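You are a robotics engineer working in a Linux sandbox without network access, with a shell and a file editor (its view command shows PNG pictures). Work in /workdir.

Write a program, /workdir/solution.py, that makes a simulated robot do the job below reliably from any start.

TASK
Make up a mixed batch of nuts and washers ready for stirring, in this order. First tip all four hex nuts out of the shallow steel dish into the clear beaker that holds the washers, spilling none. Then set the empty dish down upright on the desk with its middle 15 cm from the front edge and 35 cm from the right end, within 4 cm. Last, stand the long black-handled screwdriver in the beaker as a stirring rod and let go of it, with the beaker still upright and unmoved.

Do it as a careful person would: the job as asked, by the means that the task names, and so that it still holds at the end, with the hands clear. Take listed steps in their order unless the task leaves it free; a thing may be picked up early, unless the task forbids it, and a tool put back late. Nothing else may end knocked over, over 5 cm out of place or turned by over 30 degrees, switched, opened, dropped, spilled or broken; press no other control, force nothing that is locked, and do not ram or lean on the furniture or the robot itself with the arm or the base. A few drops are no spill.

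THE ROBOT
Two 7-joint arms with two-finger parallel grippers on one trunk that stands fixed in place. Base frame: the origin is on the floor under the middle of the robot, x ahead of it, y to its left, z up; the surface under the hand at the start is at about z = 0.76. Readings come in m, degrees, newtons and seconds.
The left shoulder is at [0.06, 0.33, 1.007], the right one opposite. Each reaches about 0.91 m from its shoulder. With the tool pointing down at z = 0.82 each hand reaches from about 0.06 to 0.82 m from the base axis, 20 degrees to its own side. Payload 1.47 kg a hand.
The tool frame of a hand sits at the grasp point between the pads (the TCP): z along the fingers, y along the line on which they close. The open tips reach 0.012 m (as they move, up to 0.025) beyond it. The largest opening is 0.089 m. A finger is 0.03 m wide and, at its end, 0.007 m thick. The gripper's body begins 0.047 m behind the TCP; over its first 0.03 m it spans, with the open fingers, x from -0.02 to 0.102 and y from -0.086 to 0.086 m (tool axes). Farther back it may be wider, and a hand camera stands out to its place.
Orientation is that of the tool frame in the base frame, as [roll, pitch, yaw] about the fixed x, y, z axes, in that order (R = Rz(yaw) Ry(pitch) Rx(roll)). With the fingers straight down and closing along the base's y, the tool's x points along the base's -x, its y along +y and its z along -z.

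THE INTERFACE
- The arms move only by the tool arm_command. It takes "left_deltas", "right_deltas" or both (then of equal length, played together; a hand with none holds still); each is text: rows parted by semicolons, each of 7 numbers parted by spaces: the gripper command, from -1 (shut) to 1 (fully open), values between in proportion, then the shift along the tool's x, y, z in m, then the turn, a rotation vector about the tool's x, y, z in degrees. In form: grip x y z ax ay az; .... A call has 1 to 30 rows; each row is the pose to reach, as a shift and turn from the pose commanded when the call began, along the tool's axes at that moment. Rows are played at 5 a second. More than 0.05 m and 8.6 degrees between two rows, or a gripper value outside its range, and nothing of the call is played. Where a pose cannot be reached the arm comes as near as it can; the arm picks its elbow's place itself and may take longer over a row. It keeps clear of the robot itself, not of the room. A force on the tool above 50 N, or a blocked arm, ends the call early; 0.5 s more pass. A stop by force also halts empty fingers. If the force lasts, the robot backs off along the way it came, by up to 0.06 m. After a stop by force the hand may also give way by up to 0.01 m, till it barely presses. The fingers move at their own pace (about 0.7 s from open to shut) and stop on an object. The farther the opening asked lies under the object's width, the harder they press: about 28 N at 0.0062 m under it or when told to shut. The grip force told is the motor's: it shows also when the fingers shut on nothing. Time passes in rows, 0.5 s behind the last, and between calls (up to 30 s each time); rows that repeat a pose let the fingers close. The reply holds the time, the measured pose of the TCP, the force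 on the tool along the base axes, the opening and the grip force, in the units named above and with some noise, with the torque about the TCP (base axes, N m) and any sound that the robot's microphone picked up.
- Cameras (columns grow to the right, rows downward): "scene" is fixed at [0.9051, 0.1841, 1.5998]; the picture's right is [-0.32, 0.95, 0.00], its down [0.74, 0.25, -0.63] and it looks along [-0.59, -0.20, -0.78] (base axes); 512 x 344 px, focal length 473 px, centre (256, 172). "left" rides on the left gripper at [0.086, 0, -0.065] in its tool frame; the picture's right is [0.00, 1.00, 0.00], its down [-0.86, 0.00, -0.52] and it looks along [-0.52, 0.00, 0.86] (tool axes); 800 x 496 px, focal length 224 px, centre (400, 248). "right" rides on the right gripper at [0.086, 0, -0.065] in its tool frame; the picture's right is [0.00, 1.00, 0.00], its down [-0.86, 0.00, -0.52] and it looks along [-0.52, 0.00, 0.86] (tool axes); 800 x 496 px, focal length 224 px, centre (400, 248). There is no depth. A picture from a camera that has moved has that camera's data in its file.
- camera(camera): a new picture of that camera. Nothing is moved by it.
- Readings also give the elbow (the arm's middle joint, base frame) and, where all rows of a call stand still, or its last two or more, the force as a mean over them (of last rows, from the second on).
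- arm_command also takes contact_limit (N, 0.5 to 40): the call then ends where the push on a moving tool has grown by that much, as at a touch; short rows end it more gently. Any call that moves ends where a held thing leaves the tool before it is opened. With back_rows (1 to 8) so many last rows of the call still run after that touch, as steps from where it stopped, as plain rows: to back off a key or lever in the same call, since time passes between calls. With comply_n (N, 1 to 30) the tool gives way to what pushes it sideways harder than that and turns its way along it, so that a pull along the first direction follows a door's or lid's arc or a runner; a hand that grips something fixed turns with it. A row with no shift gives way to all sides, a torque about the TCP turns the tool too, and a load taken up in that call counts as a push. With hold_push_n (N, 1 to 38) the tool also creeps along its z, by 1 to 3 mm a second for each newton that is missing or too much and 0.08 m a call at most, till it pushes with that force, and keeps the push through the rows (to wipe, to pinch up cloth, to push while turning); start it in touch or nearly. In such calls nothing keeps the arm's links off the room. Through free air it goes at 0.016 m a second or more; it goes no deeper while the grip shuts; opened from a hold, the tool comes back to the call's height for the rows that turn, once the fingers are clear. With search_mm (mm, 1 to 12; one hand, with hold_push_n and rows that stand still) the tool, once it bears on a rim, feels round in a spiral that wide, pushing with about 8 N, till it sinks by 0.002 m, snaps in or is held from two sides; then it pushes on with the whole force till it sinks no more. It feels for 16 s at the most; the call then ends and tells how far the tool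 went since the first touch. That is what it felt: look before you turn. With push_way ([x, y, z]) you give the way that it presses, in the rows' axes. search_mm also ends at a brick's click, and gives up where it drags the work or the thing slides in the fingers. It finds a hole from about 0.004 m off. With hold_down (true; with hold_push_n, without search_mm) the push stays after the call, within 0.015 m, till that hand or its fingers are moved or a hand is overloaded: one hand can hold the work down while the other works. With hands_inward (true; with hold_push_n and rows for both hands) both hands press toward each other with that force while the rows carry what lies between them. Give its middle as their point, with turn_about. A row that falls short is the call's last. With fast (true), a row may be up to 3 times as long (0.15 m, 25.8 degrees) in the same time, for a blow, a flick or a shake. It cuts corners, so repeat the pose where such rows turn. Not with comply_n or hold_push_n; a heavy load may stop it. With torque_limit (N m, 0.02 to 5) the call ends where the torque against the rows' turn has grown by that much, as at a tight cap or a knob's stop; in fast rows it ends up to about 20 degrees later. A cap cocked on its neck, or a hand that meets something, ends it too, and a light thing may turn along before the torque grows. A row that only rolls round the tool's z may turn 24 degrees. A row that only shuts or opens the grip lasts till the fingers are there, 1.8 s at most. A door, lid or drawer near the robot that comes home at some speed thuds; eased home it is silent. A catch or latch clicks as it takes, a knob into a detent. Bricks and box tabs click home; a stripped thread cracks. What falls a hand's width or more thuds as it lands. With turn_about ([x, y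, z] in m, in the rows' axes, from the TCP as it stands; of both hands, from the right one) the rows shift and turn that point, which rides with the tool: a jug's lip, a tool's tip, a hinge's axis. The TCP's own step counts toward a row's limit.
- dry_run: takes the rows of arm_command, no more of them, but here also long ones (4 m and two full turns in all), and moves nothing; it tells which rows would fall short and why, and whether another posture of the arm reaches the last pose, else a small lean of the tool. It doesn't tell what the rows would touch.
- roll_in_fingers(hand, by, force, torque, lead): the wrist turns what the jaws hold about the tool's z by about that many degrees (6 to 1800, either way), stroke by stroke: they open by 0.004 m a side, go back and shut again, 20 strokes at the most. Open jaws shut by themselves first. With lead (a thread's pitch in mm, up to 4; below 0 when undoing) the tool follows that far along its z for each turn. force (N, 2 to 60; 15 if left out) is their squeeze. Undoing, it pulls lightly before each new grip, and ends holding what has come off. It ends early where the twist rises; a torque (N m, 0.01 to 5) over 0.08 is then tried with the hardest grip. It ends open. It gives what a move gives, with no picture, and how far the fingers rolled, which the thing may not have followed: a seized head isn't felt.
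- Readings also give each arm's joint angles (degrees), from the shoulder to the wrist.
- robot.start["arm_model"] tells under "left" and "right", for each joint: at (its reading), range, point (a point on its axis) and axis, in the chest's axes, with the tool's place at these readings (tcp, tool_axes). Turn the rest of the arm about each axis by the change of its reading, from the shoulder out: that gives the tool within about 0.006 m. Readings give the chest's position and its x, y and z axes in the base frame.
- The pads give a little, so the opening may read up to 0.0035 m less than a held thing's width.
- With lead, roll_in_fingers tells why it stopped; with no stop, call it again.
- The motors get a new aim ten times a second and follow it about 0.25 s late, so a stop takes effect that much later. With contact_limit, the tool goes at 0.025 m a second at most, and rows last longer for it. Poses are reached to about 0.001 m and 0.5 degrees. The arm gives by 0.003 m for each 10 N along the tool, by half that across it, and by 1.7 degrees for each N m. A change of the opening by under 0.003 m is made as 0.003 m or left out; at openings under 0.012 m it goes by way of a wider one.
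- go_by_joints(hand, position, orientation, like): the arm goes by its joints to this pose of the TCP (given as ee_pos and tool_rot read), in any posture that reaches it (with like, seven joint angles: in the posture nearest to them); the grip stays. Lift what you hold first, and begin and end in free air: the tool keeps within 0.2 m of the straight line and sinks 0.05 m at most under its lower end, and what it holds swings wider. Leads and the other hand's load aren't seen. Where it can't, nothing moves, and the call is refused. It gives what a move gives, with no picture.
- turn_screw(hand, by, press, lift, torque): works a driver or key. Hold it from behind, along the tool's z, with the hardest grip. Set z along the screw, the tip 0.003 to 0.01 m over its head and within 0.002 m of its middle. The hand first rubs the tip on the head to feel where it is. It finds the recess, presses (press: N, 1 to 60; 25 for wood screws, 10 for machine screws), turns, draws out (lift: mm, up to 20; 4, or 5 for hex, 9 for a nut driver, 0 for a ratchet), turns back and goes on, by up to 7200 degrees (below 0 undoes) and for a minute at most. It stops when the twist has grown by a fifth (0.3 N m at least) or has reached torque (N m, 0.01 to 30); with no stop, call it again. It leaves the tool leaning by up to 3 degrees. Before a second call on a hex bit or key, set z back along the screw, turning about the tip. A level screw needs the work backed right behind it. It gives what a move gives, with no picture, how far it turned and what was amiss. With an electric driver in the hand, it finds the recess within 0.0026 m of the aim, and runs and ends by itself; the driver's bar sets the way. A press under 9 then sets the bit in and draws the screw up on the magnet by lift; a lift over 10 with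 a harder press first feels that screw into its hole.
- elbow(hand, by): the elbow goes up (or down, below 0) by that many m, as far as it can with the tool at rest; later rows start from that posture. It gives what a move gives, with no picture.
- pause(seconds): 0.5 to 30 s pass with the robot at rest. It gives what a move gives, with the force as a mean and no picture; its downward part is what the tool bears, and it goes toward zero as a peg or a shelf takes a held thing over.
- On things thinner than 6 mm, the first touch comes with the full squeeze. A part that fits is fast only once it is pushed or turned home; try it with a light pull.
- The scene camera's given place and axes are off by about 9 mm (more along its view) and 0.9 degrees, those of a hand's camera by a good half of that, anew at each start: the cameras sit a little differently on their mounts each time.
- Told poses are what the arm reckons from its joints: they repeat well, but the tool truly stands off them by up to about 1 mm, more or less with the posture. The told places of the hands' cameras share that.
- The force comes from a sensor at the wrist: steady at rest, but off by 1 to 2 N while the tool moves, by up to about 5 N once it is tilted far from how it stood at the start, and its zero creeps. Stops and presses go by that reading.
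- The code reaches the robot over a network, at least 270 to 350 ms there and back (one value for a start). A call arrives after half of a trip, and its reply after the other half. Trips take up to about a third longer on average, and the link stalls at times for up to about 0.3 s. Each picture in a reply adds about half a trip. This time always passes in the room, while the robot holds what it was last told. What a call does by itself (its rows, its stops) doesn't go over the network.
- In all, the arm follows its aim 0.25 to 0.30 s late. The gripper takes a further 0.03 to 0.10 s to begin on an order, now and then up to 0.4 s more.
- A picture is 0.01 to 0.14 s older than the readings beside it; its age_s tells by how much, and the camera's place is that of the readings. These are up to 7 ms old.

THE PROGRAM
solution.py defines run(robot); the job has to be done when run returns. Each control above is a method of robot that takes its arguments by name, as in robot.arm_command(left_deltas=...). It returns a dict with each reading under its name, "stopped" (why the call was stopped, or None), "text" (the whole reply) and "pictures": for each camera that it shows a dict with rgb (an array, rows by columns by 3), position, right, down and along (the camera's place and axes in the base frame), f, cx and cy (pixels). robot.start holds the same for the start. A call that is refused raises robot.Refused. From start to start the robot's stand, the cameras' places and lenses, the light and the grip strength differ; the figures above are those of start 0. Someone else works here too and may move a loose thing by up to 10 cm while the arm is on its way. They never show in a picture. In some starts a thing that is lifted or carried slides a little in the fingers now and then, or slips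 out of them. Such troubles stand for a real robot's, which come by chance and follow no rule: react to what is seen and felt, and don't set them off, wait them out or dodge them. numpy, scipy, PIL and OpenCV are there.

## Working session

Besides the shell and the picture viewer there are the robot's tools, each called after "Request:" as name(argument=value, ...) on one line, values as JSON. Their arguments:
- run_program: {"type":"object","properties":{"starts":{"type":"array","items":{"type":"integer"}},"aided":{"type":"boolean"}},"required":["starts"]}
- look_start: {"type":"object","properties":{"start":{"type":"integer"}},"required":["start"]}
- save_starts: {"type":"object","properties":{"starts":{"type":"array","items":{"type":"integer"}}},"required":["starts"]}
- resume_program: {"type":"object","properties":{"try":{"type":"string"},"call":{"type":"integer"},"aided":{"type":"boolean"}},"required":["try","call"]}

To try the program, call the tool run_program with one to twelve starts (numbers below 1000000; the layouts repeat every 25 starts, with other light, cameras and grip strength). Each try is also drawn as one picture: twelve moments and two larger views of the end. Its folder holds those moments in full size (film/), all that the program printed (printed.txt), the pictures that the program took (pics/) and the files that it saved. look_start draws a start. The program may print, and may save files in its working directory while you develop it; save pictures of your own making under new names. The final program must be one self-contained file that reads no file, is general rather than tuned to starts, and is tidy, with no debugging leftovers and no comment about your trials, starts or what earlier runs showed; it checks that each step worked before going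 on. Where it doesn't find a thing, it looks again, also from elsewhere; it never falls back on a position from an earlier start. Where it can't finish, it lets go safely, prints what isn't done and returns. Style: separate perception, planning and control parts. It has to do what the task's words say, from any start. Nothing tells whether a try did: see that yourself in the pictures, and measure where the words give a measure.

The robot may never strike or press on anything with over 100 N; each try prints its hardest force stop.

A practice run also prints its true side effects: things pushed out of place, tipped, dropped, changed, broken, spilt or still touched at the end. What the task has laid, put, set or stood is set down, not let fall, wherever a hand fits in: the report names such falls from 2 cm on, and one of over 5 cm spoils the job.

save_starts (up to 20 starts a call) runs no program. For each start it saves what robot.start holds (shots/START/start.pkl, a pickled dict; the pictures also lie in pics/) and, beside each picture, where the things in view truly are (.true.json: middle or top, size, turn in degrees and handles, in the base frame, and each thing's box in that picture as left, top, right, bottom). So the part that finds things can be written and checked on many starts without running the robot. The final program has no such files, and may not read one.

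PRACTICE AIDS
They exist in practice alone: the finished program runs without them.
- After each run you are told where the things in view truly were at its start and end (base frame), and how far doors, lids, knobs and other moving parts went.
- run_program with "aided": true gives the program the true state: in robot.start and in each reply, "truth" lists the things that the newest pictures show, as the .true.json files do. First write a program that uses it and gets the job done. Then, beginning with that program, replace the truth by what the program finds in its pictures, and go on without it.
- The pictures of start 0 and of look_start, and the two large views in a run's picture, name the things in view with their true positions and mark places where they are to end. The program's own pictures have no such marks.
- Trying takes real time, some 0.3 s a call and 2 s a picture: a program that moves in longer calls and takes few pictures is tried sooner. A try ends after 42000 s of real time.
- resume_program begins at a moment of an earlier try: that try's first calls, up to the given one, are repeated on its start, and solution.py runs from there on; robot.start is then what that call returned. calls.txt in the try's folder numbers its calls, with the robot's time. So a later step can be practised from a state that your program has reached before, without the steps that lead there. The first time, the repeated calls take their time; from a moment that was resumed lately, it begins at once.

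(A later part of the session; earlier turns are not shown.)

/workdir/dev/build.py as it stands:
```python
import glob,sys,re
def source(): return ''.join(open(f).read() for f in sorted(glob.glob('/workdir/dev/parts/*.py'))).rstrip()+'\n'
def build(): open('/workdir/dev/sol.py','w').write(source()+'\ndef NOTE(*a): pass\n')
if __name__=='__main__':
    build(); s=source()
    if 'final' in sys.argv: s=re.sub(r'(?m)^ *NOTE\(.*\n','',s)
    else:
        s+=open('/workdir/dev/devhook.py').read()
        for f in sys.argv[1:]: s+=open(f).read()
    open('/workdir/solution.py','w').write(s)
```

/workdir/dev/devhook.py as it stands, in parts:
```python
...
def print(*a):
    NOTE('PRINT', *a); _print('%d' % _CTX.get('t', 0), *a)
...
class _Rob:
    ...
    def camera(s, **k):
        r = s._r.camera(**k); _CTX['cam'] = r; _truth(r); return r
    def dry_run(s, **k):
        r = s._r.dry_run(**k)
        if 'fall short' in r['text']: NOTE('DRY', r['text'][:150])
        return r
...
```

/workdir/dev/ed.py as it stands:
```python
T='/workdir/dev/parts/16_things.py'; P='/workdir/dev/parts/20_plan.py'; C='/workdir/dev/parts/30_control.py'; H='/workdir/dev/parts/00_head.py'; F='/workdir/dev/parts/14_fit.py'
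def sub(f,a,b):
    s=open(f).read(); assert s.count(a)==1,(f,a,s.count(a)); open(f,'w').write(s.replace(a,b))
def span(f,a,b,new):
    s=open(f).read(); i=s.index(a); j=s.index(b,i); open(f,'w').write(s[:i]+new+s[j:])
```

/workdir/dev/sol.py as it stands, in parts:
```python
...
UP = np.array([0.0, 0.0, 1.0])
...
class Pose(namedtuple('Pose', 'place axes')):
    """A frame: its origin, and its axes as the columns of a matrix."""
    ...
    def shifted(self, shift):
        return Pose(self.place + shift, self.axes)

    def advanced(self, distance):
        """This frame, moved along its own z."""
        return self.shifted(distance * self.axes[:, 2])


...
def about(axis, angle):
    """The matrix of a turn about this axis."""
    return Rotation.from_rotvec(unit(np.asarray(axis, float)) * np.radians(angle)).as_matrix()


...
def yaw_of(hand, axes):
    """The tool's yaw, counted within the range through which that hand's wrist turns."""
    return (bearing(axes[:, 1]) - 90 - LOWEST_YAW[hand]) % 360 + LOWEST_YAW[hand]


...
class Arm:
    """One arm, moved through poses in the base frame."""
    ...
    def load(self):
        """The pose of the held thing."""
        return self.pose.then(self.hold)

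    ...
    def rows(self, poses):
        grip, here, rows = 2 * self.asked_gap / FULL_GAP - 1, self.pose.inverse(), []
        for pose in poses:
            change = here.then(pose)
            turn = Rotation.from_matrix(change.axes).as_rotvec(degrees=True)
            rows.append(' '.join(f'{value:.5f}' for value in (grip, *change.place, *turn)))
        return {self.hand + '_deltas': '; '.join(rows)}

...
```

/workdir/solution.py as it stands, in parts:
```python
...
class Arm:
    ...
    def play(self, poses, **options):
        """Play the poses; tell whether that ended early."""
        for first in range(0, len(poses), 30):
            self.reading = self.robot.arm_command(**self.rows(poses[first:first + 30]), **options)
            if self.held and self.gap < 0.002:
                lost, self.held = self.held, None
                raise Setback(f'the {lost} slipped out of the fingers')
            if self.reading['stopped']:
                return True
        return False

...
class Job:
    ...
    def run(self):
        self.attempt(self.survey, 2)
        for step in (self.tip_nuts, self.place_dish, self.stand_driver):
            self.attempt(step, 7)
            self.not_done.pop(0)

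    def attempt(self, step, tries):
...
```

```bash
cd /workdir/dev && python3 - <<'E'
from ed import *
sub(C,"if self.held and self.gap < 0.002:","if self.held and (self.gap < 0.002 or 'left the tool' in str(self.reading['stopped'])):")
sub(C,"self.attempt(step, 7)","self.attempt(step, 14)")
E
python3 build.py final && diff final_v1.py ../solution.py; awk 'length>120' ../solution.py; md5sum ../solution.py; cp ../solution.py final_v2.py
```

```text
878c878
<             if self.held and self.gap < 0.002:
---
>             if self.held and (self.gap < 0.002 or 'left the tool' in str(self.reading['stopped'])):
958c958
<             self.attempt(step, 7)
---
>             self.attempt(step, 14)
c6ec3f928a3c045272ac054fdd2022bd  ../solution.py
```

Request:
run_program(starts=[2012,2013,2014,2015,2016,2017,2018,2019,2020,2021,2022,2023])

```text
start 2012: the program ran to its end; ended at 175 s after 88 calls; force stops 0; side effects: none; picture: runs/021_start2012/film.png
truly, at the start (base frame, m): fuse dish middle [0.54, -0.13, 0.77], turned -90.0 degrees; lab beaker middle [0.52, 0.032, 0.807], turned -90.0 degrees; nut middle [0.527, -0.117, 0.768], turned -90.0 degrees; nut middle [0.527, -0.143, 0.768], turned -90.0 degrees; nut middle [0.553, -0.117, 0.768], turned -90.0 degrees; nut middle [0.553, -0.143, 0.768], turned -90.0 degrees; desk front top [0.45, 0.25, 0.76], turned -90.0 degrees; flat screwdriver middle [0.472, 0.17, 0.769], turned -71.0 degrees
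truly, at the end (base frame, m): fuse dish middle [0.466, -0.204, 0.77], turned -100.0 degrees; lab beaker middle [0.52, 0.032, 0.807], turned -90.0 degrees; nut middle [0.526, 0.051, 0.772], turned -49.0 degrees; nut middle [0.517, 0.033, 0.77], turned -90.0 degrees; nut middle [0.518, 0.012, 0.773], turned -171.0 degrees; nut middle [0.541, 0.025, 0.771], turned -139.0 degrees; desk front top [0.45, 0.25, 0.76], turned -90.0 degrees; flat screwdriver middle [0.538, 0.035, 0.852], turned -63.0 degrees; tester switch middle [0.692, 0.319, 0.814], turned to -10.0 degrees (shut -10.0, open 10.0); fuse holder cap middle [0.692, 0.278, 0.821], turned -90.0 degrees; test probe middle [0.614, 0.512, 0.768], turned 108.0 degrees; test probe middle [0.64, 0.503, 0.768], turned 104.0 degrees; fuel gauge tester middle [0.721, 0.33, 0.795], turned -90.0 degrees
truly, parts that move: soldering iron power key slides from 0 (shut) to 1 (open) mm: -0 at the start, -0 to -0 on the way, -0 at the end; tester switch turns from -10 (shut) to 10 (open) degrees: -10 at the start, -10 to -10 on the way, -10 at the end; fuel gauge needle turns from 0 (shut) to 100 (open) degrees: -0 at the start, -0 to -0 on the way, -0 at the end

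start 2013: the program ran to its end; ended at 181 s after 87 calls; force stops 0; side effects: none; picture: runs/021_start2013/film.png
truly, at the start (base frame, m): fuse dish middle [0.59, -0.18, 0.77], turned -90.0 degrees; lab beaker middle [0.57, -0.018, 0.807], turned -90.0 degrees; nut middle [0.577, -0.167, 0.768], turned -90.0 degrees; nut middle [0.577, -0.193, 0.768], turned -90.0 degrees; nut middle [0.603, -0.167, 0.768], turned -90.0 degrees; nut middle [0.603, -0.193, 0.768], turned -90.0 degrees; desk front top [0.5, 0.2, 0.76], turned -90.0 degrees; flat screwdriver middle [0.522, 0.12, 0.769], turned -71.0 degrees
truly, at the end (base frame, m): fuse dish middle [0.521, -0.251, 0.77], turned -100.0 degrees; lab beaker middle [0.57, -0.018, 0.807], turned -90.0 degrees; nut middle [0.554, -0.005, 0.775], turned 16.0 degrees; nut middle [0.572, -0.027, 0.771], turned -145.0 degrees; nut middle [0.572, -0.001, 0.772], turned -168.0 degrees; nut middle [0.59, -0.014, 0.768], turned 155.0 degrees; desk front top [0.5, 0.2, 0.76], turned -90.0 degrees; flat screwdriver middle [0.588, -0.017, 0.85], turned -63.0 degrees; test probe middle [0.664, 0.462, 0.768], turned 108.0 degrees; tester switch middle [0.742, 0.269, 0.814], turned to -10.0 degrees (shut -10.0, open 10.0); test probe middle [0.69, 0.453, 0.768], turned 104.0 degrees; fuse holder cap middle [0.742, 0.228, 0.821], turned -90.0 degrees
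truly, parts that move: soldering iron power key slides from 0 (shut) to 1 (open) mm: -0 at the start, -0 to -0 on the way, -0 at the end; tester switch turns from -10 (shut) to 10 (open) degrees: -10 at the start, -10 to -10 on the way, -10 at the end; monitor power key slides from 0 (shut) to 1 (open) mm: -0 at the start, -0 to -0 on the way, -0 at the end; fuel gauge needle turns from 0 (shut) to 100 (open) degrees: -0 at the start, -0 to -0 on the way, -0 at the end

start 2014: the program ran to its end; ended at 174 s after 87 calls; force stops 0; side effects: none; picture: runs/021_start2014/film.png
truly, at the start (base frame, m): fuse dish middle [0.59, -0.08, 0.77], turned -90.0 degrees; lab beaker middle [0.57, 0.082, 0.807], turned -90.0 degrees; nut middle [0.577, -0.067, 0.768], turned -90.0 degrees; nut middle [0.577, -0.093, 0.768], turned -90.0 degrees; nut middle [0.603, -0.067, 0.768], turned -90.0 degrees; nut middle [0.603, -0.093, 0.768], turned -90.0 degrees; desk front top [0.5, 0.3, 0.76], turned -90.0 degrees; flat screwdriver middle [0.522, 0.22, 0.769], turned -71.0 degrees
truly, at the end (base frame, m): fuse dish middle [0.519, -0.155, 0.77], turned -100.0 degrees; lab beaker middle [0.57, 0.082, 0.807], turned -90.0 degrees; nut middle [0.56, 0.099, 0.77], turned 27.0 degrees; nut middle [0.583, 0.08, 0.77], turned -102.0 degrees; nut middle [0.573, 0.101, 0.774], turned 21.0 degrees; nut middle [0.59, 0.092, 0.772], turned 134.0 degrees; desk front top [0.5, 0.3, 0.76], turned -90.0 degrees; flat screwdriver middle [0.587, 0.086, 0.851], turned -58.0 degrees; fuse holder cap middle [0.742, 0.328, 0.821], turned -90.0 degrees; tester switch middle [0.742, 0.369, 0.814], turned to -10.0 degrees (shut -10.0, open 10.0)
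truly, parts that move: tester switch turns from -10 (shut) to 10 (open) degrees: -10 at the start, -10 to -10 on the way, -10 at the end; soldering iron power key slides from 0 (shut) to 1 (open) mm: -0 at the start, -0 to -0 on the way, -0 at the end; fuel gauge needle turns from 0 (shut) to 100 (open) degrees: -0 at the start, -0 to -0 on the way, -0 at the end

start 2015: the program ran to its end; ended at 174 s after 88 calls; force stops 0; side effects: none; picture: runs/021_start2015/film.png
truly, at the start (base frame, m): fuse dish middle [0.59, -0.13, 0.77], turned -90.0 degrees; lab beaker middle [0.57, 0.032, 0.807], turned -90.0 degrees; nut middle [0.577, -0.117, 0.768], turned -90.0 degrees; nut middle [0.577, -0.143, 0.768], turned -90.0 degrees; nut middle [0.603, -0.117, 0.768], turned -90.0 degrees; nut middle [0.603, -0.143, 0.768], turned -90.0 degrees; desk front top [0.5, 0.25, 0.76], turned -90.0 degrees; flat screwdriver middle [0.522, 0.17, 0.769], turned -71.0 degrees
truly, at the end (base frame, m): fuse dish middle [0.518, -0.203, 0.77], turned -89.0 degrees; lab beaker middle [0.57, 0.032, 0.807], turned -90.0 degrees; nut middle [0.591, 0.028, 0.77], turned -161.0 degrees; nut middle [0.569, 0.011, 0.771], turned 7.0 degrees; nut middle [0.555, 0.047, 0.775], turned -128.0 degrees; nut middle [0.561, 0.032, 0.771], turned -95.0 degrees; desk front top [0.5, 0.25, 0.76], turned -90.0 degrees; flat screwdriver middle [0.588, 0.031, 0.851], turned -62.0 degrees; tester switch middle [0.742, 0.319, 0.814], turned to -10.0 degrees (shut -10.0, open 10.0); fuse holder cap middle [0.742, 0.278, 0.821], turned -90.0 degrees; test probe middle [0.664, 0.512, 0.768], turned 108.0 degrees
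truly, parts that move: tester switch turns from -10 (shut) to 10 (open) degrees: -10 at the start, -10 to -10 on the way, -10 at the end; soldering iron power key slides from 0 (shut) to 1 (open) mm: -0 at the start, -0 to -0 on the way, -0 at the end; monitor power key slides from 0 (shut) to 1 (open) mm: -0 at the start, -0 to -0 on the way, -0 at the end; fuel gauge needle turns from 0 (shut) to 100 (open) degrees: -0 at the start, -0 to -0 on the way, -0 at the end

start 2016: the program ran to its end; ended at 165 s after 87 calls; force stops 0; side effects: none; picture: runs/021_start2016/film.png
truly, at the start (base frame, m): fuse dish middle [0.59, -0.08, 0.77], turned -90.0 degrees; lab beaker middle [0.57, 0.082, 0.807], turned -90.0 degrees; nut middle [0.577, -0.067, 0.768], turned -90.0 degrees; nut middle [0.577, -0.093, 0.768], turned -90.0 degrees; nut middle [0.603, -0.067, 0.768], turned -90.0 degrees; nut middle [0.603, -0.093, 0.768], turned -90.0 degrees; desk front top [0.5, 0.3, 0.76], turned -90.0 degrees; flat screwdriver middle [0.522, 0.22, 0.769], turned -71.0 degrees
truly, at the end (base frame, m): fuse dish middle [0.519, -0.148, 0.77], turned -107.0 degrees; lab beaker middle [0.57, 0.082, 0.807], turned -90.0 degrees; nut middle [0.575, 0.084, 0.772], turned -127.0 degrees; nut middle [0.574, 0.061, 0.774], turned -118.0 degrees; nut middle [0.549, 0.082, 0.771], turned -26.0 degrees; nut middle [0.587, 0.089, 0.772], turned -107.0 degrees; desk front top [0.5, 0.3, 0.76], turned -90.0 degrees; flat screwdriver middle [0.587, 0.087, 0.85], turned -76.0 degrees; fuse holder cap middle [0.742, 0.328, 0.821], turned -90.0 degrees; tester switch middle [0.742, 0.369, 0.814], turned to -10.0 degrees (shut -10.0, open 10.0)
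truly, parts that move: tester switch turns from -10 (shut) to 10 (open) degrees: -10 at the start, -10 to -10 on the way, -10 at the end; soldering iron power key slides from 0 (shut) to 1 (open) mm: -0 at the start, -0 to -0 on the way, -0 at the end

start 2017: the program ran to its end; ended at 179 s after 86 calls; force stops 0; side effects: none; picture: runs/021_start2017/film.png
truly, at the start (base frame, m): fuse dish middle [0.59, -0.13, 0.77], turned -90.0 degrees; lab beaker middle [0.57, 0.032, 0.807], turned -90.0 degrees; nut middle [0.577, -0.117, 0.768], turned -90.0 degrees; nut middle [0.577, -0.143, 0.768], turned -90.0 degrees; nut middle [0.603, -0.117, 0.768], turned -90.0 degrees; nut middle [0.603, -0.143, 0.768], turned -90.0 degrees; desk front top [0.5, 0.25, 0.76], turned -90.0 degrees; flat screwdriver middle [0.522, 0.17, 0.769], turned -71.0 degrees
truly, at the end (base frame, m): fuse dish middle [0.519, -0.201, 0.77], turned -91.0 degrees; lab beaker middle [0.57, 0.032, 0.807], turned -90.0 degrees; nut middle [0.57, 0.052, 0.772], turned -152.0 degrees; nut middle [0.58, 0.039, 0.775], turned 27.0 degrees; nut middle [0.584, 0.028, 0.773], turned 104.0 degrees; nut middle [0.579, 0.048, 0.772], turned 27.0 degrees; desk front top [0.5, 0.25, 0.76], turned -90.0 degrees; flat screwdriver middle [0.588, 0.034, 0.85], turned -62.0 degrees; tester switch middle [0.742, 0.319, 0.814], turned to -10.0 degrees (shut -10.0, open 10.0); fuse holder cap middle [0.742, 0.278, 0.821], turned -90.0 degrees; test probe middle [0.664, 0.512, 0.768], turned 108.0 degrees
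truly, parts that move: tester switch turns from -10 (shut) to 10 (open) degrees: -10 at the start, -10 to -10 on the way, -10 at the end; soldering iron power key slides from 0 (shut) to 1 (open) mm: -0 at the start, -0 to -0 on the way, -0 at the end; fuel gauge needle turns from 0 (shut) to 100 (open) degrees: -0 at the start, -0 to -0 on the way, -0 at the end

start 2018: the program ran to its end; ended at 179 s after 87 calls; force stops 0; side effects: none; picture: runs/021_start2018/film.png
truly, at the start (base frame, m): fuse dish middle [0.59, -0.08, 0.77], turned -90.0 degrees; lab beaker middle [0.57, 0.082, 0.807], turned -90.0 degrees; nut middle [0.577, -0.067, 0.768], turned -90.0 degrees; nut middle [0.577, -0.093, 0.768], turned -90.0 degrees; nut middle [0.603, -0.067, 0.768], turned -90.0 degrees; nut middle [0.603, -0.093, 0.768], turned -90.0 degrees; desk front top [0.5, 0.3, 0.76], turned -90.0 degrees; flat screwdriver middle [0.522, 0.22, 0.769], turned -71.0 degrees
truly, at the end (base frame, m): fuse dish middle [0.52, -0.15, 0.77], turned -101.0 degrees; lab beaker middle [0.571, 0.082, 0.807], turned -90.0 degrees; nut middle [0.554, 0.1, 0.775], turned 37.0 degrees; nut middle [0.557, 0.065, 0.771], turned -134.0 degrees; nut middle [0.572, 0.1, 0.77], turned -5.0 degrees; nut middle [0.576, 0.064, 0.772], turned -155.0 degrees; desk front top [0.5, 0.3, 0.76], turned -90.0 degrees; flat screwdriver middle [0.587, 0.086, 0.851], turned -60.0 degrees; fuse holder cap middle [0.742, 0.328, 0.821], turned -90.0 degrees; tester switch middle [0.742, 0.369, 0.814], turned to -10.0 degrees (shut -10.0, open 10.0); washer middle [0.557, 0.093, 0.765], turned -93.0 degrees
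truly, parts that move: tester switch turns from -10 (shut) to 10 (open) degrees: -10 at the start, -10 to -10 on the way, -10 at the end; soldering iron power key slides from 0 (shut) to 1 (open) mm: -0 at the start, -0 to -0 on the way, -0 at the end

start 2019: the program ran to its end; ended at 169 s after 86 calls; force stops 0; side effects: none; picture: runs/021_start2019/film.png
truly, at the start (base frame, m): fuse dish middle [0.59, -0.13, 0.77], turned -90.0 degrees; lab beaker middle [0.57, 0.032, 0.807], turned -90.0 degrees; nut middle [0.577, -0.117, 0.768], turned -90.0 degrees; nut middle [0.577, -0.143, 0.768], turned -90.0 degrees; nut middle [0.603, -0.117, 0.768], turned -90.0 degrees; nut middle [0.603, -0.143, 0.768], turned -90.0 degrees; desk front top [0.5, 0.25, 0.76], turned -90.0 degrees; flat screwdriver middle [0.522, 0.17, 0.769], turned -71.0 degrees
truly, at the end (base frame, m): fuse dish middle [0.518, -0.205, 0.77], turned -90.0 degrees; lab beaker middle [0.57, 0.032, 0.807], turned -90.0 degrees; nut middle [0.56, 0.051, 0.772], turned 6.0 degrees; nut middle [0.567, 0.009, 0.771], turned -108.0 degrees; nut middle [0.568, 0.027, 0.773], turned -17.0 degrees; nut middle [0.59, 0.04, 0.772], turned -51.0 degrees; desk front top [0.5, 0.25, 0.76], turned -90.0 degrees; flat screwdriver middle [0.588, 0.035, 0.852], turned -62.0 degrees; tester switch middle [0.742, 0.319, 0.814], turned to -10.0 degrees (shut -10.0, open 10.0); fuse holder cap middle [0.742, 0.278, 0.821], turned -90.0 degrees; test probe middle [0.664, 0.512, 0.768], turned 108.0 degrees
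truly, parts that move: tester switch turns from -10 (shut) to 10 (open) degrees: -10 at the start, -10 to -10 on the way, -10 at the end; soldering iron power key slides from 0 (shut) to 1 (open) mm: -0 at the start, -0 to -0 on the way, -0 at the end; monitor power key slides from 0 (shut) to 1 (open) mm: -0 at the start, -0 to -0 on the way, -0 at the end; fuel gauge needle turns from 0 (shut) to 100 (open) degrees: -0 at the start, -0 to -0 on the way, -0 at the end

start 2020: the program ran to its end; ended at 175 s after 87 calls; force stops 0; side effects: washer was pushed out of place; picture: runs/021_start2020/film.png
truly, at the start (base frame, m): fuse dish middle [0.59, -0.08, 0.77], turned -90.0 degrees; lab beaker middle [0.57, 0.082, 0.807], turned -90.0 degrees; nut middle [0.577, -0.067, 0.768], turned -90.0 degrees; nut middle [0.577, -0.093, 0.768], turned -90.0 degrees; nut middle [0.603, -0.067, 0.768], turned -90.0 degrees; nut middle [0.603, -0.093, 0.768], turned -90.0 degrees; desk front top [0.5, 0.3, 0.76], turned -90.0 degrees; flat screwdriver middle [0.522, 0.22, 0.769], turned -71.0 degrees
truly, at the end (base frame, m): fuse dish middle [0.516, -0.152, 0.77], turned -101.0 degrees; lab beaker middle [0.57, 0.082, 0.807], turned -90.0 degrees; nut middle [0.587, 0.092, 0.77], turned 93.0 degrees; nut middle [0.586, 0.067, 0.771], turned -125.0 degrees; nut middle [0.568, 0.083, 0.77], turned -180.0 degrees; nut middle [0.549, 0.075, 0.77], turned -137.0 degrees; desk front top [0.5, 0.3, 0.76], turned -90.0 degrees; flat screwdriver middle [0.589, 0.088, 0.854], turned -61.0 degrees; fuse holder cap middle [0.742, 0.328, 0.821], turned -90.0 degrees; tester switch middle [0.742, 0.369, 0.814], turned to -10.0 degrees (shut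 -10.0, open 10.0)
truly, parts that move: tester switch turns from -10 (shut) to 10 (open) degrees: -10 at the start, -10 to -10 on the way, -10 at the end; soldering iron power key slides from 0 (shut) to 1 (open) mm: -0 at the start, -0 to -0 on the way, -0 at the end; fuel gauge needle turns from 0 (shut) to 100 (open) degrees: -0 at the start, -0 to -0 on the way, -0 at the end

start 2021: the program ran to its end; ended at 1454 s after 667 calls; force stops 0; side effects: none; picture: runs/021_start2021/film.png
truly, at the start (base frame, m): fuse dish middle [0.59, -0.13, 0.77], turned -90.0 degrees; lab beaker middle [0.57, 0.032, 0.807], turned -90.0 degrees; nut middle [0.577, -0.117, 0.768], turned -90.0 degrees; nut middle [0.577, -0.143, 0.768], turned -90.0 degrees; nut middle [0.603, -0.117, 0.768], turned -90.0 degrees; nut middle [0.603, -0.143, 0.768], turned -90.0 degrees; desk front top [0.5, 0.25, 0.76], turned -90.0 degrees; flat screwdriver middle [0.522, 0.17, 0.769], turned -71.0 degrees
truly, at the end (base frame, m): fuse dish middle [0.516, -0.202, 0.77], turned -91.0 degrees; lab beaker middle [0.57, 0.033, 0.807], turned -90.0 degrees; nut middle [0.593, 0.038, 0.772], turned -60.0 degrees; nut middle [0.588, 0.019, 0.771], turned 69.0 degrees; desk front top [0.5, 0.25, 0.76], turned -90.0 degrees; flat screwdriver middle [0.606, 0.04, 0.864], turned -61.0 degrees; fuse holder cap middle [0.742, 0.278, 0.821], turned -90.0 degrees; test probe middle [0.664, 0.512, 0.768], turned 108.0 degrees
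truly, parts that move: tester switch turns from -10 (shut) to 10 (open) degrees: -10 at the start, -10 to -10 on the way, -10 at the end; soldering iron power key slides from 0 (shut) to 1 (open) mm: -0 at the start, -0 to -0 on the way, -0 at the end; monitor power key slides from 0 (shut) to 1 (open) mm: -0 at the start, -0 to -0 on the way, -0 at the end; fuel gauge needle turns from 0 (shut) to 100 (open) degrees: -0 at the start, -0 to -0 on the way, -0 at the end
Setback: the screwdriver is not to be seen in the beaker.
Setback: the desk or a thing on it was not found.
Setback: the desk or a thing on it was not found.
Setback: the desk or a thing on it was not found.
Setback: the desk or a thing on it was not found.
Setback: the desk or a thing on it was not found.
Setback: the desk or a thing on it was not found.
Setback: the desk or a thing on it was not found.
Setback: the desk or a thing on it was not found.
Setback: the desk or a thing on it was not found.
Setback: the desk or a thing on it was not found.
Setback: the desk or a thing on it was not found.
Setback: the desk or a thing on it was not found.
Setback: the desk or a thing on it was not found.
Giving up: too many setbacks. Not done: stand the screwdriver in the beaker.

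start 2022: the program ran to its end; ended at 173 s after 87 calls; force stops 0; side effects: none; picture: runs/021_start2022/film.png
truly, at the start (base frame, m): fuse dish middle [0.59, -0.13, 0.77], turned -90.0 degrees; lab beaker middle [0.57, 0.032, 0.807], turned -90.0 degrees; nut middle [0.577, -0.117, 0.768], turned -90.0 degrees; nut middle [0.577, -0.143, 0.768], turned -90.0 degrees; nut middle [0.603, -0.117, 0.768], turned -90.0 degrees; nut middle [0.603, -0.143, 0.768], turned -90.0 degrees; desk front top [0.5, 0.25, 0.76], turned -90.0 degrees; flat screwdriver middle [0.522, 0.17, 0.769], turned -71.0 degrees
truly, at the end (base frame, m): fuse dish middle [0.52, -0.2, 0.77], turned -91.0 degrees; lab beaker middle [0.57, 0.032, 0.807], turned -90.0 degrees; nut middle [0.561, 0.042, 0.771], turned 132.0 degrees; nut middle [0.556, 0.015, 0.771], turned 43.0 degrees; nut middle [0.574, 0.05, 0.772], turned 134.0 degrees; nut middle [0.59, 0.044, 0.772], turned 125.0 degrees; desk front top [0.5, 0.25, 0.76], turned -90.0 degrees; flat screwdriver middle [0.588, 0.034, 0.851], turned -61.0 degrees; tester switch middle [0.742, 0.319, 0.814], turned to -10.0 degrees (shut -10.0, open 10.0); fuse holder cap middle [0.742, 0.278, 0.821], turned -90.0 degrees; test probe middle [0.664, 0.512, 0.768], turned 108.0 degrees
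truly, parts that move: tester switch turns from -10 (shut) to 10 (open) degrees: -10 at the start, -10 to -10 on the way, -10 at the end; soldering iron power key slides from 0 (shut) to 1 (open) mm: -0 at the start, -0 to -0 on the way, -0 at the end; monitor power key slides from 0 (shut) to 1 (open) mm: -0 at the start, -0 to -0 on the way, -0 at the end; fuel gauge needle turns from 0 (shut) to 100 (open) degrees: -0 at the start, -0 to -0 on the way, -0 at the end

start 2023: the program ran to its end; ended at 176 s after 87 calls; force stops 0; side effects: none; picture: runs/021_start2023/film.png
truly, at the start (base frame, m): fuse dish middle [0.59, -0.13, 0.77], turned -90.0 degrees; lab beaker middle [0.57, 0.032, 0.807], turned -90.0 degrees; nut middle [0.577, -0.117, 0.768], turned -90.0 degrees; nut middle [0.577, -0.143, 0.768], turned -90.0 degrees; nut middle [0.603, -0.117, 0.768], turned -90.0 degrees; nut middle [0.603, -0.143, 0.768], turned -90.0 degrees; desk front top [0.5, 0.25, 0.76], turned -90.0 degrees; flat screwdriver middle [0.522, 0.17, 0.769], turned -71.0 degrees
truly, at the end (base frame, m): fuse dish middle [0.518, -0.204, 0.77], turned -91.0 degrees; lab beaker middle [0.571, 0.032, 0.807], turned -90.0 degrees; nut middle [0.569, 0.033, 0.772], turned 54.0 degrees; nut middle [0.578, 0.011, 0.773], turned -16.0 degrees; nut middle [0.557, 0.048, 0.771], turned -10.0 degrees; nut middle [0.583, 0.026, 0.771], turned 164.0 degrees; desk front top [0.5, 0.25, 0.76], turned -90.0 degrees; flat screwdriver middle [0.588, 0.035, 0.85], turned -62.0 degrees; tester switch middle [0.742, 0.319, 0.814], turned to -10.0 degrees (shut -10.0, open 10.0); fuse holder cap middle [0.742, 0.278, 0.821], turned -90.0 degrees; test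 probe middle [0.664, 0.512, 0.768], turned 108.0 degrees
truly, parts that move: tester switch turns from -10 (shut) to 10 (open) degrees: -10 at the start, -10 to -10 on the way, -10 at the end; soldering iron power key slides from 0 (shut) to 1 (open) mm: -0 at the start, -0 to -0 on the way, -0 at the end; monitor power key slides from 0 (shut) to 1 (open) mm: -0 at the start, -0 to -0 on the way, -0 at the end; fuel gauge needle turns from 0 (shut) to 100 (open) degrees: -0 at the start, -0 to -0 on the way, -0 at the end
```

```bash
cd /workdir/runs; ls 021_start2020/pics | grep png | tr '\n' ' '; echo; ls 021_start2021/pics | grep png | head -36 | tr '\n' ' '; echo; ls 021_start2021/film; cat 021_start2020/printed.txt; cat 021_start2020/pics/$(ls 021_start2020/pics | grep json | tail -1) | head -c 600
```

```text
000_left.png 000_right.png 000_scene.png 002_right.png 005_right.png 009_left.png 011_left.png 014_left.png 016_left.png 022_left.png 024_left.png 028_left.png 030_left.png 036_left.png 039_left.png 041_left.png 045_left.png 048_left.png 054_left.png 058_left.png 065_left.png 070_right.png 073_right.png 075_left.png 079_left.png 080_right.png 087_right.png 089_right.png 092_right.png 095_right.png 103_left.png 104_right.png 
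000_left.png 000_right.png 000_scene.png 002_right.png 005_right.png 010_left.png 013_left.png 015_left.png 018_left.png 022_left.png 024_left.png 028_left.png 030_left.png 036_left.png 039_left.png 041_left.png 045_left.png 048_left.png 054_left.png 057_left.png 064_left.png 070_right.png 073_right.png 075_left.png 078_left.png 081_left.png 082_right.png 090_right.png 091_right.png 095_right.png 097_right.png 105_left.png 106_right.png 116_right.png 118_right.png 121_left.png 
00_0s.png
01_52s.png
02_91s.png
03_150s.png
04_220s.png
05_340s.png
06_477s.png
07_701s.png
08_825s.png
09_1018s.png
10_1190s.png
11_1454s.png
{"position": [0.5515, -0.1299, 1.0096], "right": [0.2633, 0.7922, 0.5505], "down": [0.8865, -0.4238, 0.1858], "along": [0.3805, 0.4391, -0.8139], "f": 223.9, "cx": 400.0, "cy": 248.0, "age_s": 0.044}
```

View /workdir/runs/021_start2021/film.png

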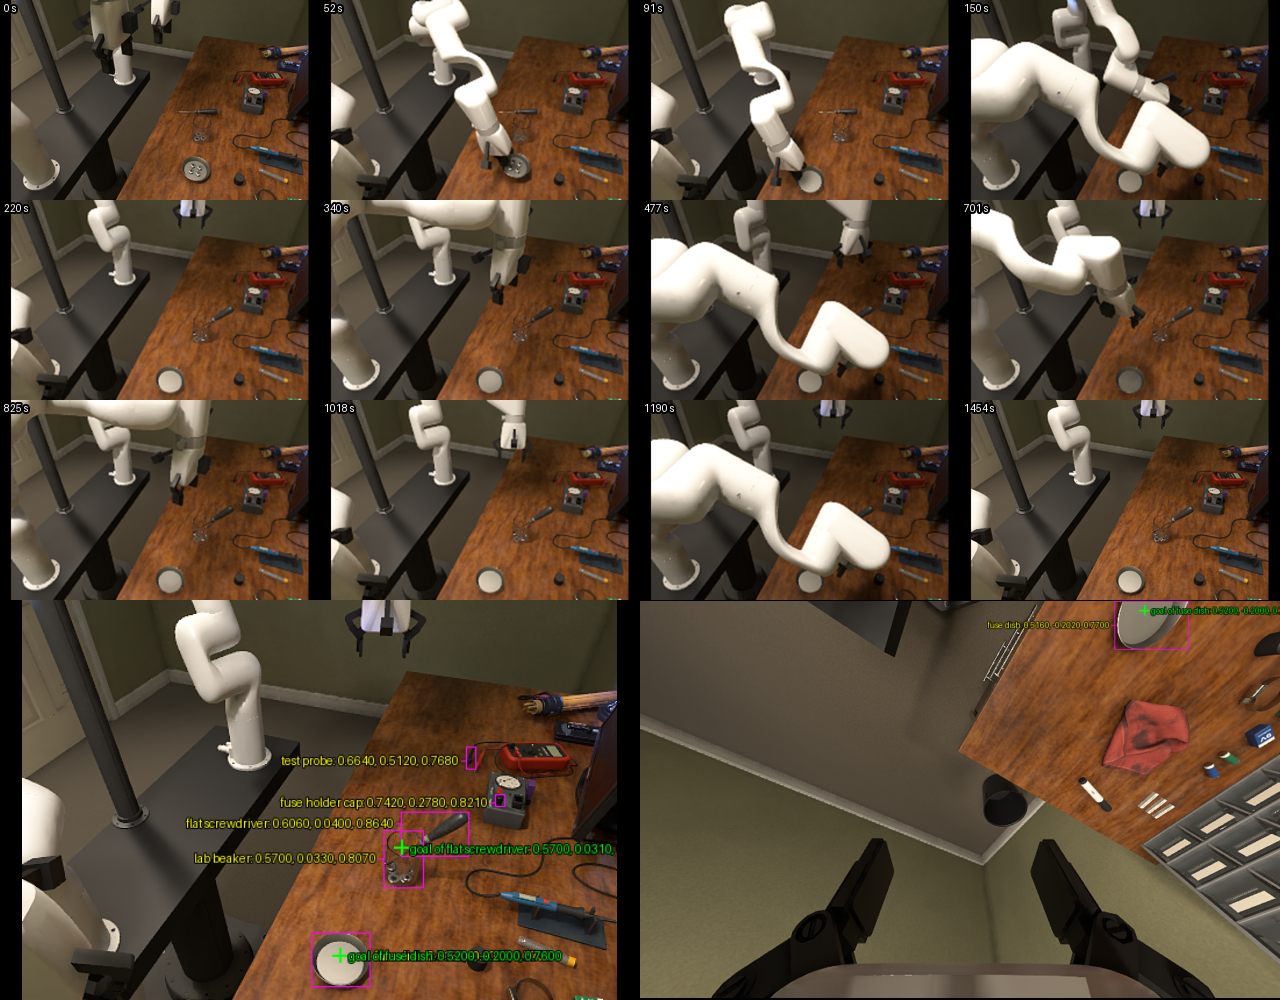

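```bash
cd /workdir/runs && python3 - <<'E'
import cv2,json,numpy as np
def cr(d,n,P,w=110,h=110,z=2.4):
    j=json.load(open(f'{d}/pics/{n}.json')); im=cv2.imread(f'{d}/pics/{n}.png')
    q=np.array([j['right'],j['down'],j['along']])@(np.array(P)-j['position']); u=(q[:2]/q[2]*j['f']+[400,248]).astype(int)
    im=cv2.copyMakeBorder(im,200,200,200,200,cv2.BORDER_CONSTANT); u+=200
    c=cv2.resize(im[u[1]-h:u[1]+h,u[0]-w:u[0]+w],(480,480),interpolation=cv2.INTER_CUBIC)
    cv2.putText(c,d[-4:]+' '+n,(5,20),0,.6,(0,255,0),2); return c
a='021_start2021'; b='021_start2020'
r1=[cr(a,n,(0.585,0.035,0.84),130,130) for n in ('073_right','097_right','106_right')]
r2=[cr(b,'022_left',(0.57,0.08,0.77),45,45),cr(b,'070_right',(0.57,0.08,0.77),45,45),cr(b,'104_right',(0.57,0.08,0.78),55,55)]
cv2.imwrite('/workdir/tmp/a.png',np.vstack([np.hstack(r1),np.hstack(r2)]))
E
sed -n 66,86p 021_start2021/calls.txt | tr '\n' ';'
```

```text
66 129.7 s arm_command;67 131.8 s arm_command;68 133.1 s arm_command;69 134.9 s arm_command;70 135.2 s camera;71 135.7 s camera;72 136.2 s dry_run;73 141.7 s arm_command;74 142.0 s camera;75 145.3 s arm_command;76 145.6 s camera;77 147.5 s arm_command;78 148.9 s arm_command;79 150.1 s arm_command;80 151.9 s pause;81 153.3 s arm_command;82 155.8 s arm_command;83 156.1 s camera;84 156.6 s camera;85 158.0 s arm_command;86 163.3 s arm_command;
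```

View /workdir/tmp/a.png

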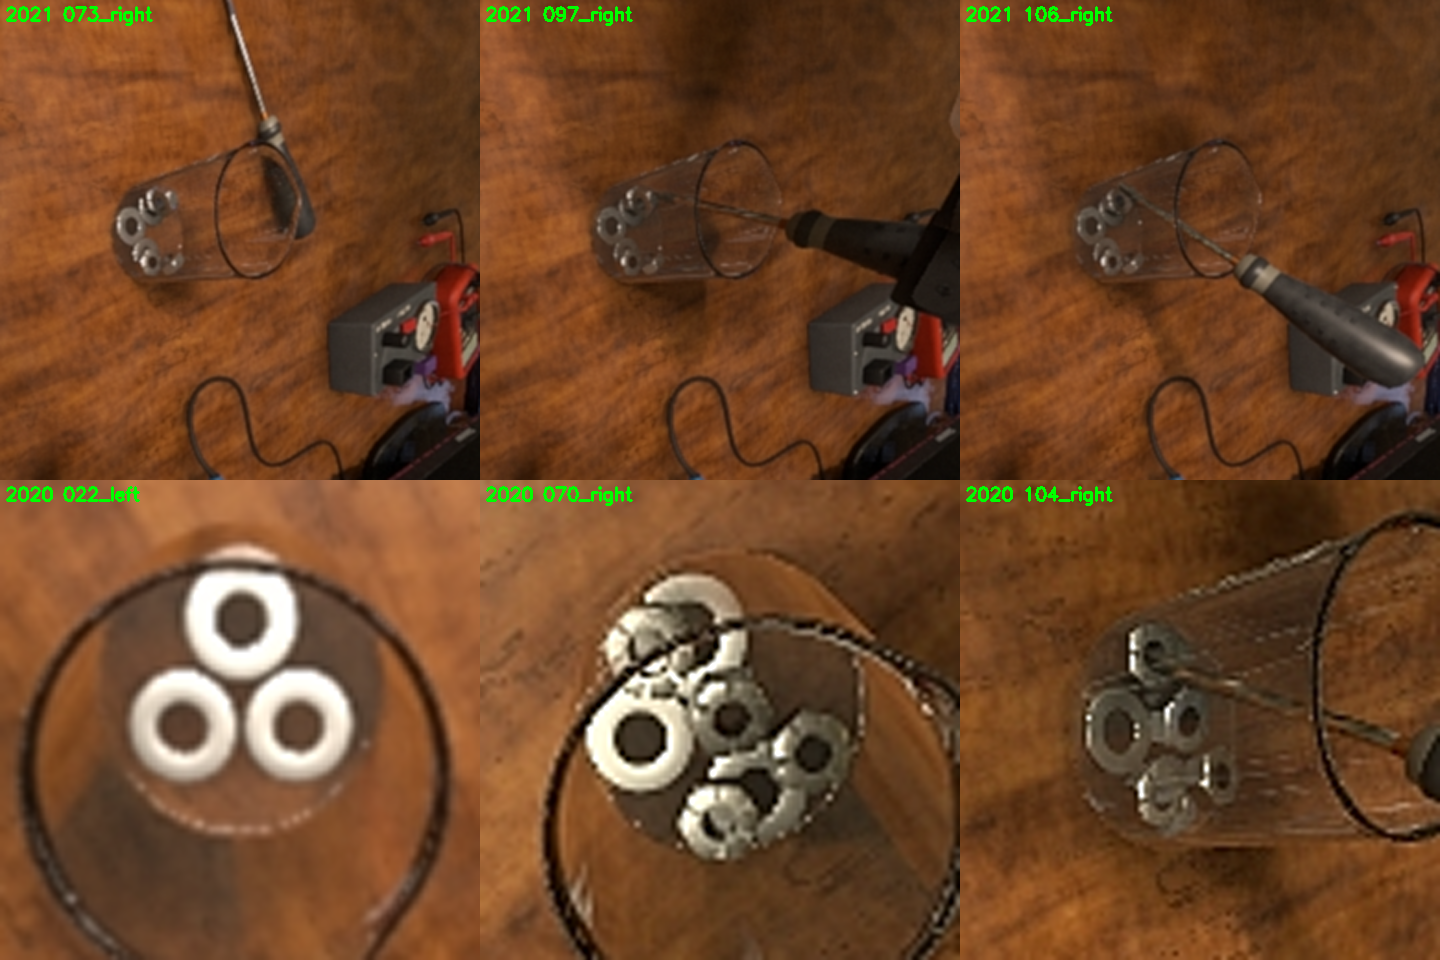

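```bash
cd /workdir && sed -n 50,82p runs/021_start2020/calls.txt | awk '{printf "%s:%s%s ", $1, int($2), substr($4,1,3)}'; cat > solution.py <<'E'
def run(robot):
    for c in ('right', 'left'):
        r = robot.camera(camera=c)
        print([(t['name'], [round(v, 3) for v in t['centre']], {k: v for k, v in t.items() if 'turn' in k or 'yaw' in k}) for t in r.get('truth') or [] if 'washer' in t['name']])
E
```

```text
50:99cam 51:103arm 52:105go_ 53:110arm 54:110cam 55:113arm 56:114cam 57:118arm 58:118cam 59:121arm 60:122arm 61:123cam 62:123cam 63:127arm 64:129arm 65:131arm 66:132arm 67:134arm 68:134cam 69:135cam 70:136dry 71:141arm 72:141cam 73:145arm 74:145cam 75:150arm 76:152arm 77:153arm 78:155pau 79:156arm 80:159arm 81:159cam 82:160cam 
```

Request:
resume_program(try="021_start2020", call=53, aided=true)

```text
start 2020: the program ran to its end; ended at 111 s after 2 calls; force stops 0; side effects: washer was pushed out of place; picture: runs/022_start2020/film.png
truly, at the start (base frame, m): fuse dish middle [0.59, -0.08, 0.77], turned -90.0 degrees; lab beaker middle [0.57, 0.082, 0.807], turned -90.0 degrees; nut middle [0.577, -0.067, 0.768], turned -90.0 degrees; nut middle [0.577, -0.093, 0.768], turned -90.0 degrees; nut middle [0.603, -0.067, 0.768], turned -90.0 degrees; nut middle [0.603, -0.093, 0.768], turned -90.0 degrees; desk front top [0.5, 0.3, 0.76], turned -90.0 degrees; flat screwdriver middle [0.522, 0.22, 0.769], turned -71.0 degrees
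truly, at the end (base frame, m): fuse dish middle [0.516, -0.152, 0.77], turned -101.0 degrees; lab beaker middle [0.57, 0.083, 0.807], turned -90.0 degrees; nut middle [0.587, 0.092, 0.77], turned 93.0 degrees; nut middle [0.586, 0.067, 0.771], turned -125.0 degrees; nut middle [0.569, 0.083, 0.77], turned 178.0 degrees; nut middle [0.548, 0.078, 0.771], turned -139.0 degrees; desk front top [0.5, 0.3, 0.76], turned -90.0 degrees; flat screwdriver middle [0.522, 0.22, 0.769], turned -71.0 degrees; washer middle [0.562, 0.064, 0.765], turned -88.0 degrees; washer middle [0.588, 0.077, 0.765], turned -93.0 degrees; washer middle [0.552, 0.086, 0.765], turned -38.0 degrees; new sender float middle [0.74, -0.07, 0.775], turned -90.0 degrees; soldering iron middle [0.871, 0.07, 0.8], turned 0.0 degrees; solder dispenser middle [0.87, -0.011, 0.768], turned -10.0 degrees; large hose clamp middle [0.825, -0.105, 0.769], turned -70.0 degrees; fuse holder cap middle [0.742, 0.328, 0.821], turned -90.0 degrees
truly, parts that move: tester switch turns from -10 (shut) to 10 (open) degrees: -10 at the start, -10 to -10 on the way, -10 at the end; top desk pedestal drawer slides from 0 (shut) to 455 (open) mm: 0 at the start, 0 to 0 on the way, 0 at the end
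[('washer', [0.562, 0.064, 0.765], {'yaw': -88.0}), ('washer', [0.588, 0.077, 0.765], {'yaw': -93.0}), ('washer', [0.552, 0.086, 0.765], {'yaw': -38.0})]
[('washer', [0.562, 0.064, 0.765], {'yaw': -88.0}), ('washer', [0.588, 0.077, 0.765], {'yaw': -93.0}), ('washer', [0.552, 0.086, 0.765], {'yaw': -38.0})]
```

```bash
cd /workdir && cp dev/final_v2.py solution.py && cat >> solution.py <<'E'

def run(robot):
    arm = Arm(robot, 'left'); arm.asked_gap = 0.0
    arm.reading = robot.pause(seconds=0.5)
    b = np.array([0.57, 0.03, 0.0]); p = arm.pose
    print(arm.reading['left_joint angles'], yaw_of('left', p.axes))
    for d in (-90, -75, -60, -45, -30, 30, 45, 60, 75):
        qs = [Pose(b + about(UP, e) @ (p.place - b), about(UP, e) @ p.axes) for e in np.linspace(0, d, 4)[1:]]
        q = qs[-1]
        t = robot.dry_run(**arm.rows(qs + [q.shifted(-0.04 * UP), q.shifted(-0.035 * UP).advanced(-0.08)]))['text']
        print(d, t[:130] if 'fall short' in t else 'ok')
E
```

```text
(no output)
```

Request:
resume_program(try="021_start2021", call=76, aided=true)

```text
start 2021: the program ran to its end; ended at 150 s after 10 calls; force stops 0; side effects: screwdriver is still touched; picture: runs/023_start2021/film.png
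truly, at the start (base frame, m): fuse dish middle [0.59, -0.13, 0.77], turned -90.0 degrees; lab beaker middle [0.57, 0.032, 0.807], turned -90.0 degrees; nut middle [0.577, -0.117, 0.768], turned -90.0 degrees; nut middle [0.577, -0.143, 0.768], turned -90.0 degrees; nut middle [0.603, -0.117, 0.768], turned -90.0 degrees; nut middle [0.603, -0.143, 0.768], turned -90.0 degrees; desk front top [0.5, 0.25, 0.76], turned -90.0 degrees; flat screwdriver middle [0.522, 0.17, 0.769], turned -71.0 degrees
truly, at the end (base frame, m): fuse dish middle [0.516, -0.202, 0.77], turned -91.0 degrees; lab beaker middle [0.571, 0.033, 0.807], turned -90.0 degrees; nut middle [0.55, 0.035, 0.771], turned 173.0 degrees; nut middle [0.593, 0.038, 0.772], turned -60.0 degrees; nut middle [0.552, 0.032, 0.783], turned 15.0 degrees; nut middle [0.588, 0.019, 0.771], turned 69.0 degrees; desk front top [0.5, 0.25, 0.76], turned -90.0 degrees; flat screwdriver middle [0.585, 0.037, 0.886], turned -61.0 degrees; new sender float middle [0.74, -0.12, 0.775], turned -90.0 degrees; shop rag middle [0.708, -0.321, 0.771], its own corners [[0.735, -0.317, 0.761], [0.803, -0.374, 0.761], [0.7, -0.367, 0.771], [0.64, -0.3, 0.761]], 52% lying open; large hose clamp middle [0.825, -0.155, 0.769], turned -70.0 degrees; soldering iron middle [0.871, 0.02, 0.8], turned 0.0 degrees; solder dispenser middle [0.87, -0.061, 0.768], turned -10.0 degrees; fuse holder cap middle [0.742, 0.278, 0.821], turned -90.0 degrees; nine volt battery middle [0.911, -0.195, 0.768], turned -99.0 degrees; nine volt battery middle [0.916, -0.14, 0.768], turned -78.0 degrees
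truly, parts that move: tester switch turns from -10 (shut) to 10 (open) degrees: -10 at the start, -10 to -10 on the way, -10 at the end; top desk pedestal drawer slides from 0 (shut) to 455 (open) mm: 0 at the start, 0 to 0 on the way, 0 at the end
[48.2, 15.3, -7.9, 118.0, -92.0, 46.8, 126.2] 194.4339038345347
-90 ok
-75 ok
-60 ok
-45 ok
-30 ok
30 ok
45 ok
60 left hand would fall short: row 4, 5 (row 4: the arm would meet the other arm; short by 0.04 m and 2.0 degrees; no clear posture r
75 left hand would fall short: row 3, 4, 5 (row 3: the arm would meet the other arm; short by 0.008 m and 17.0 degrees; no clear post
```

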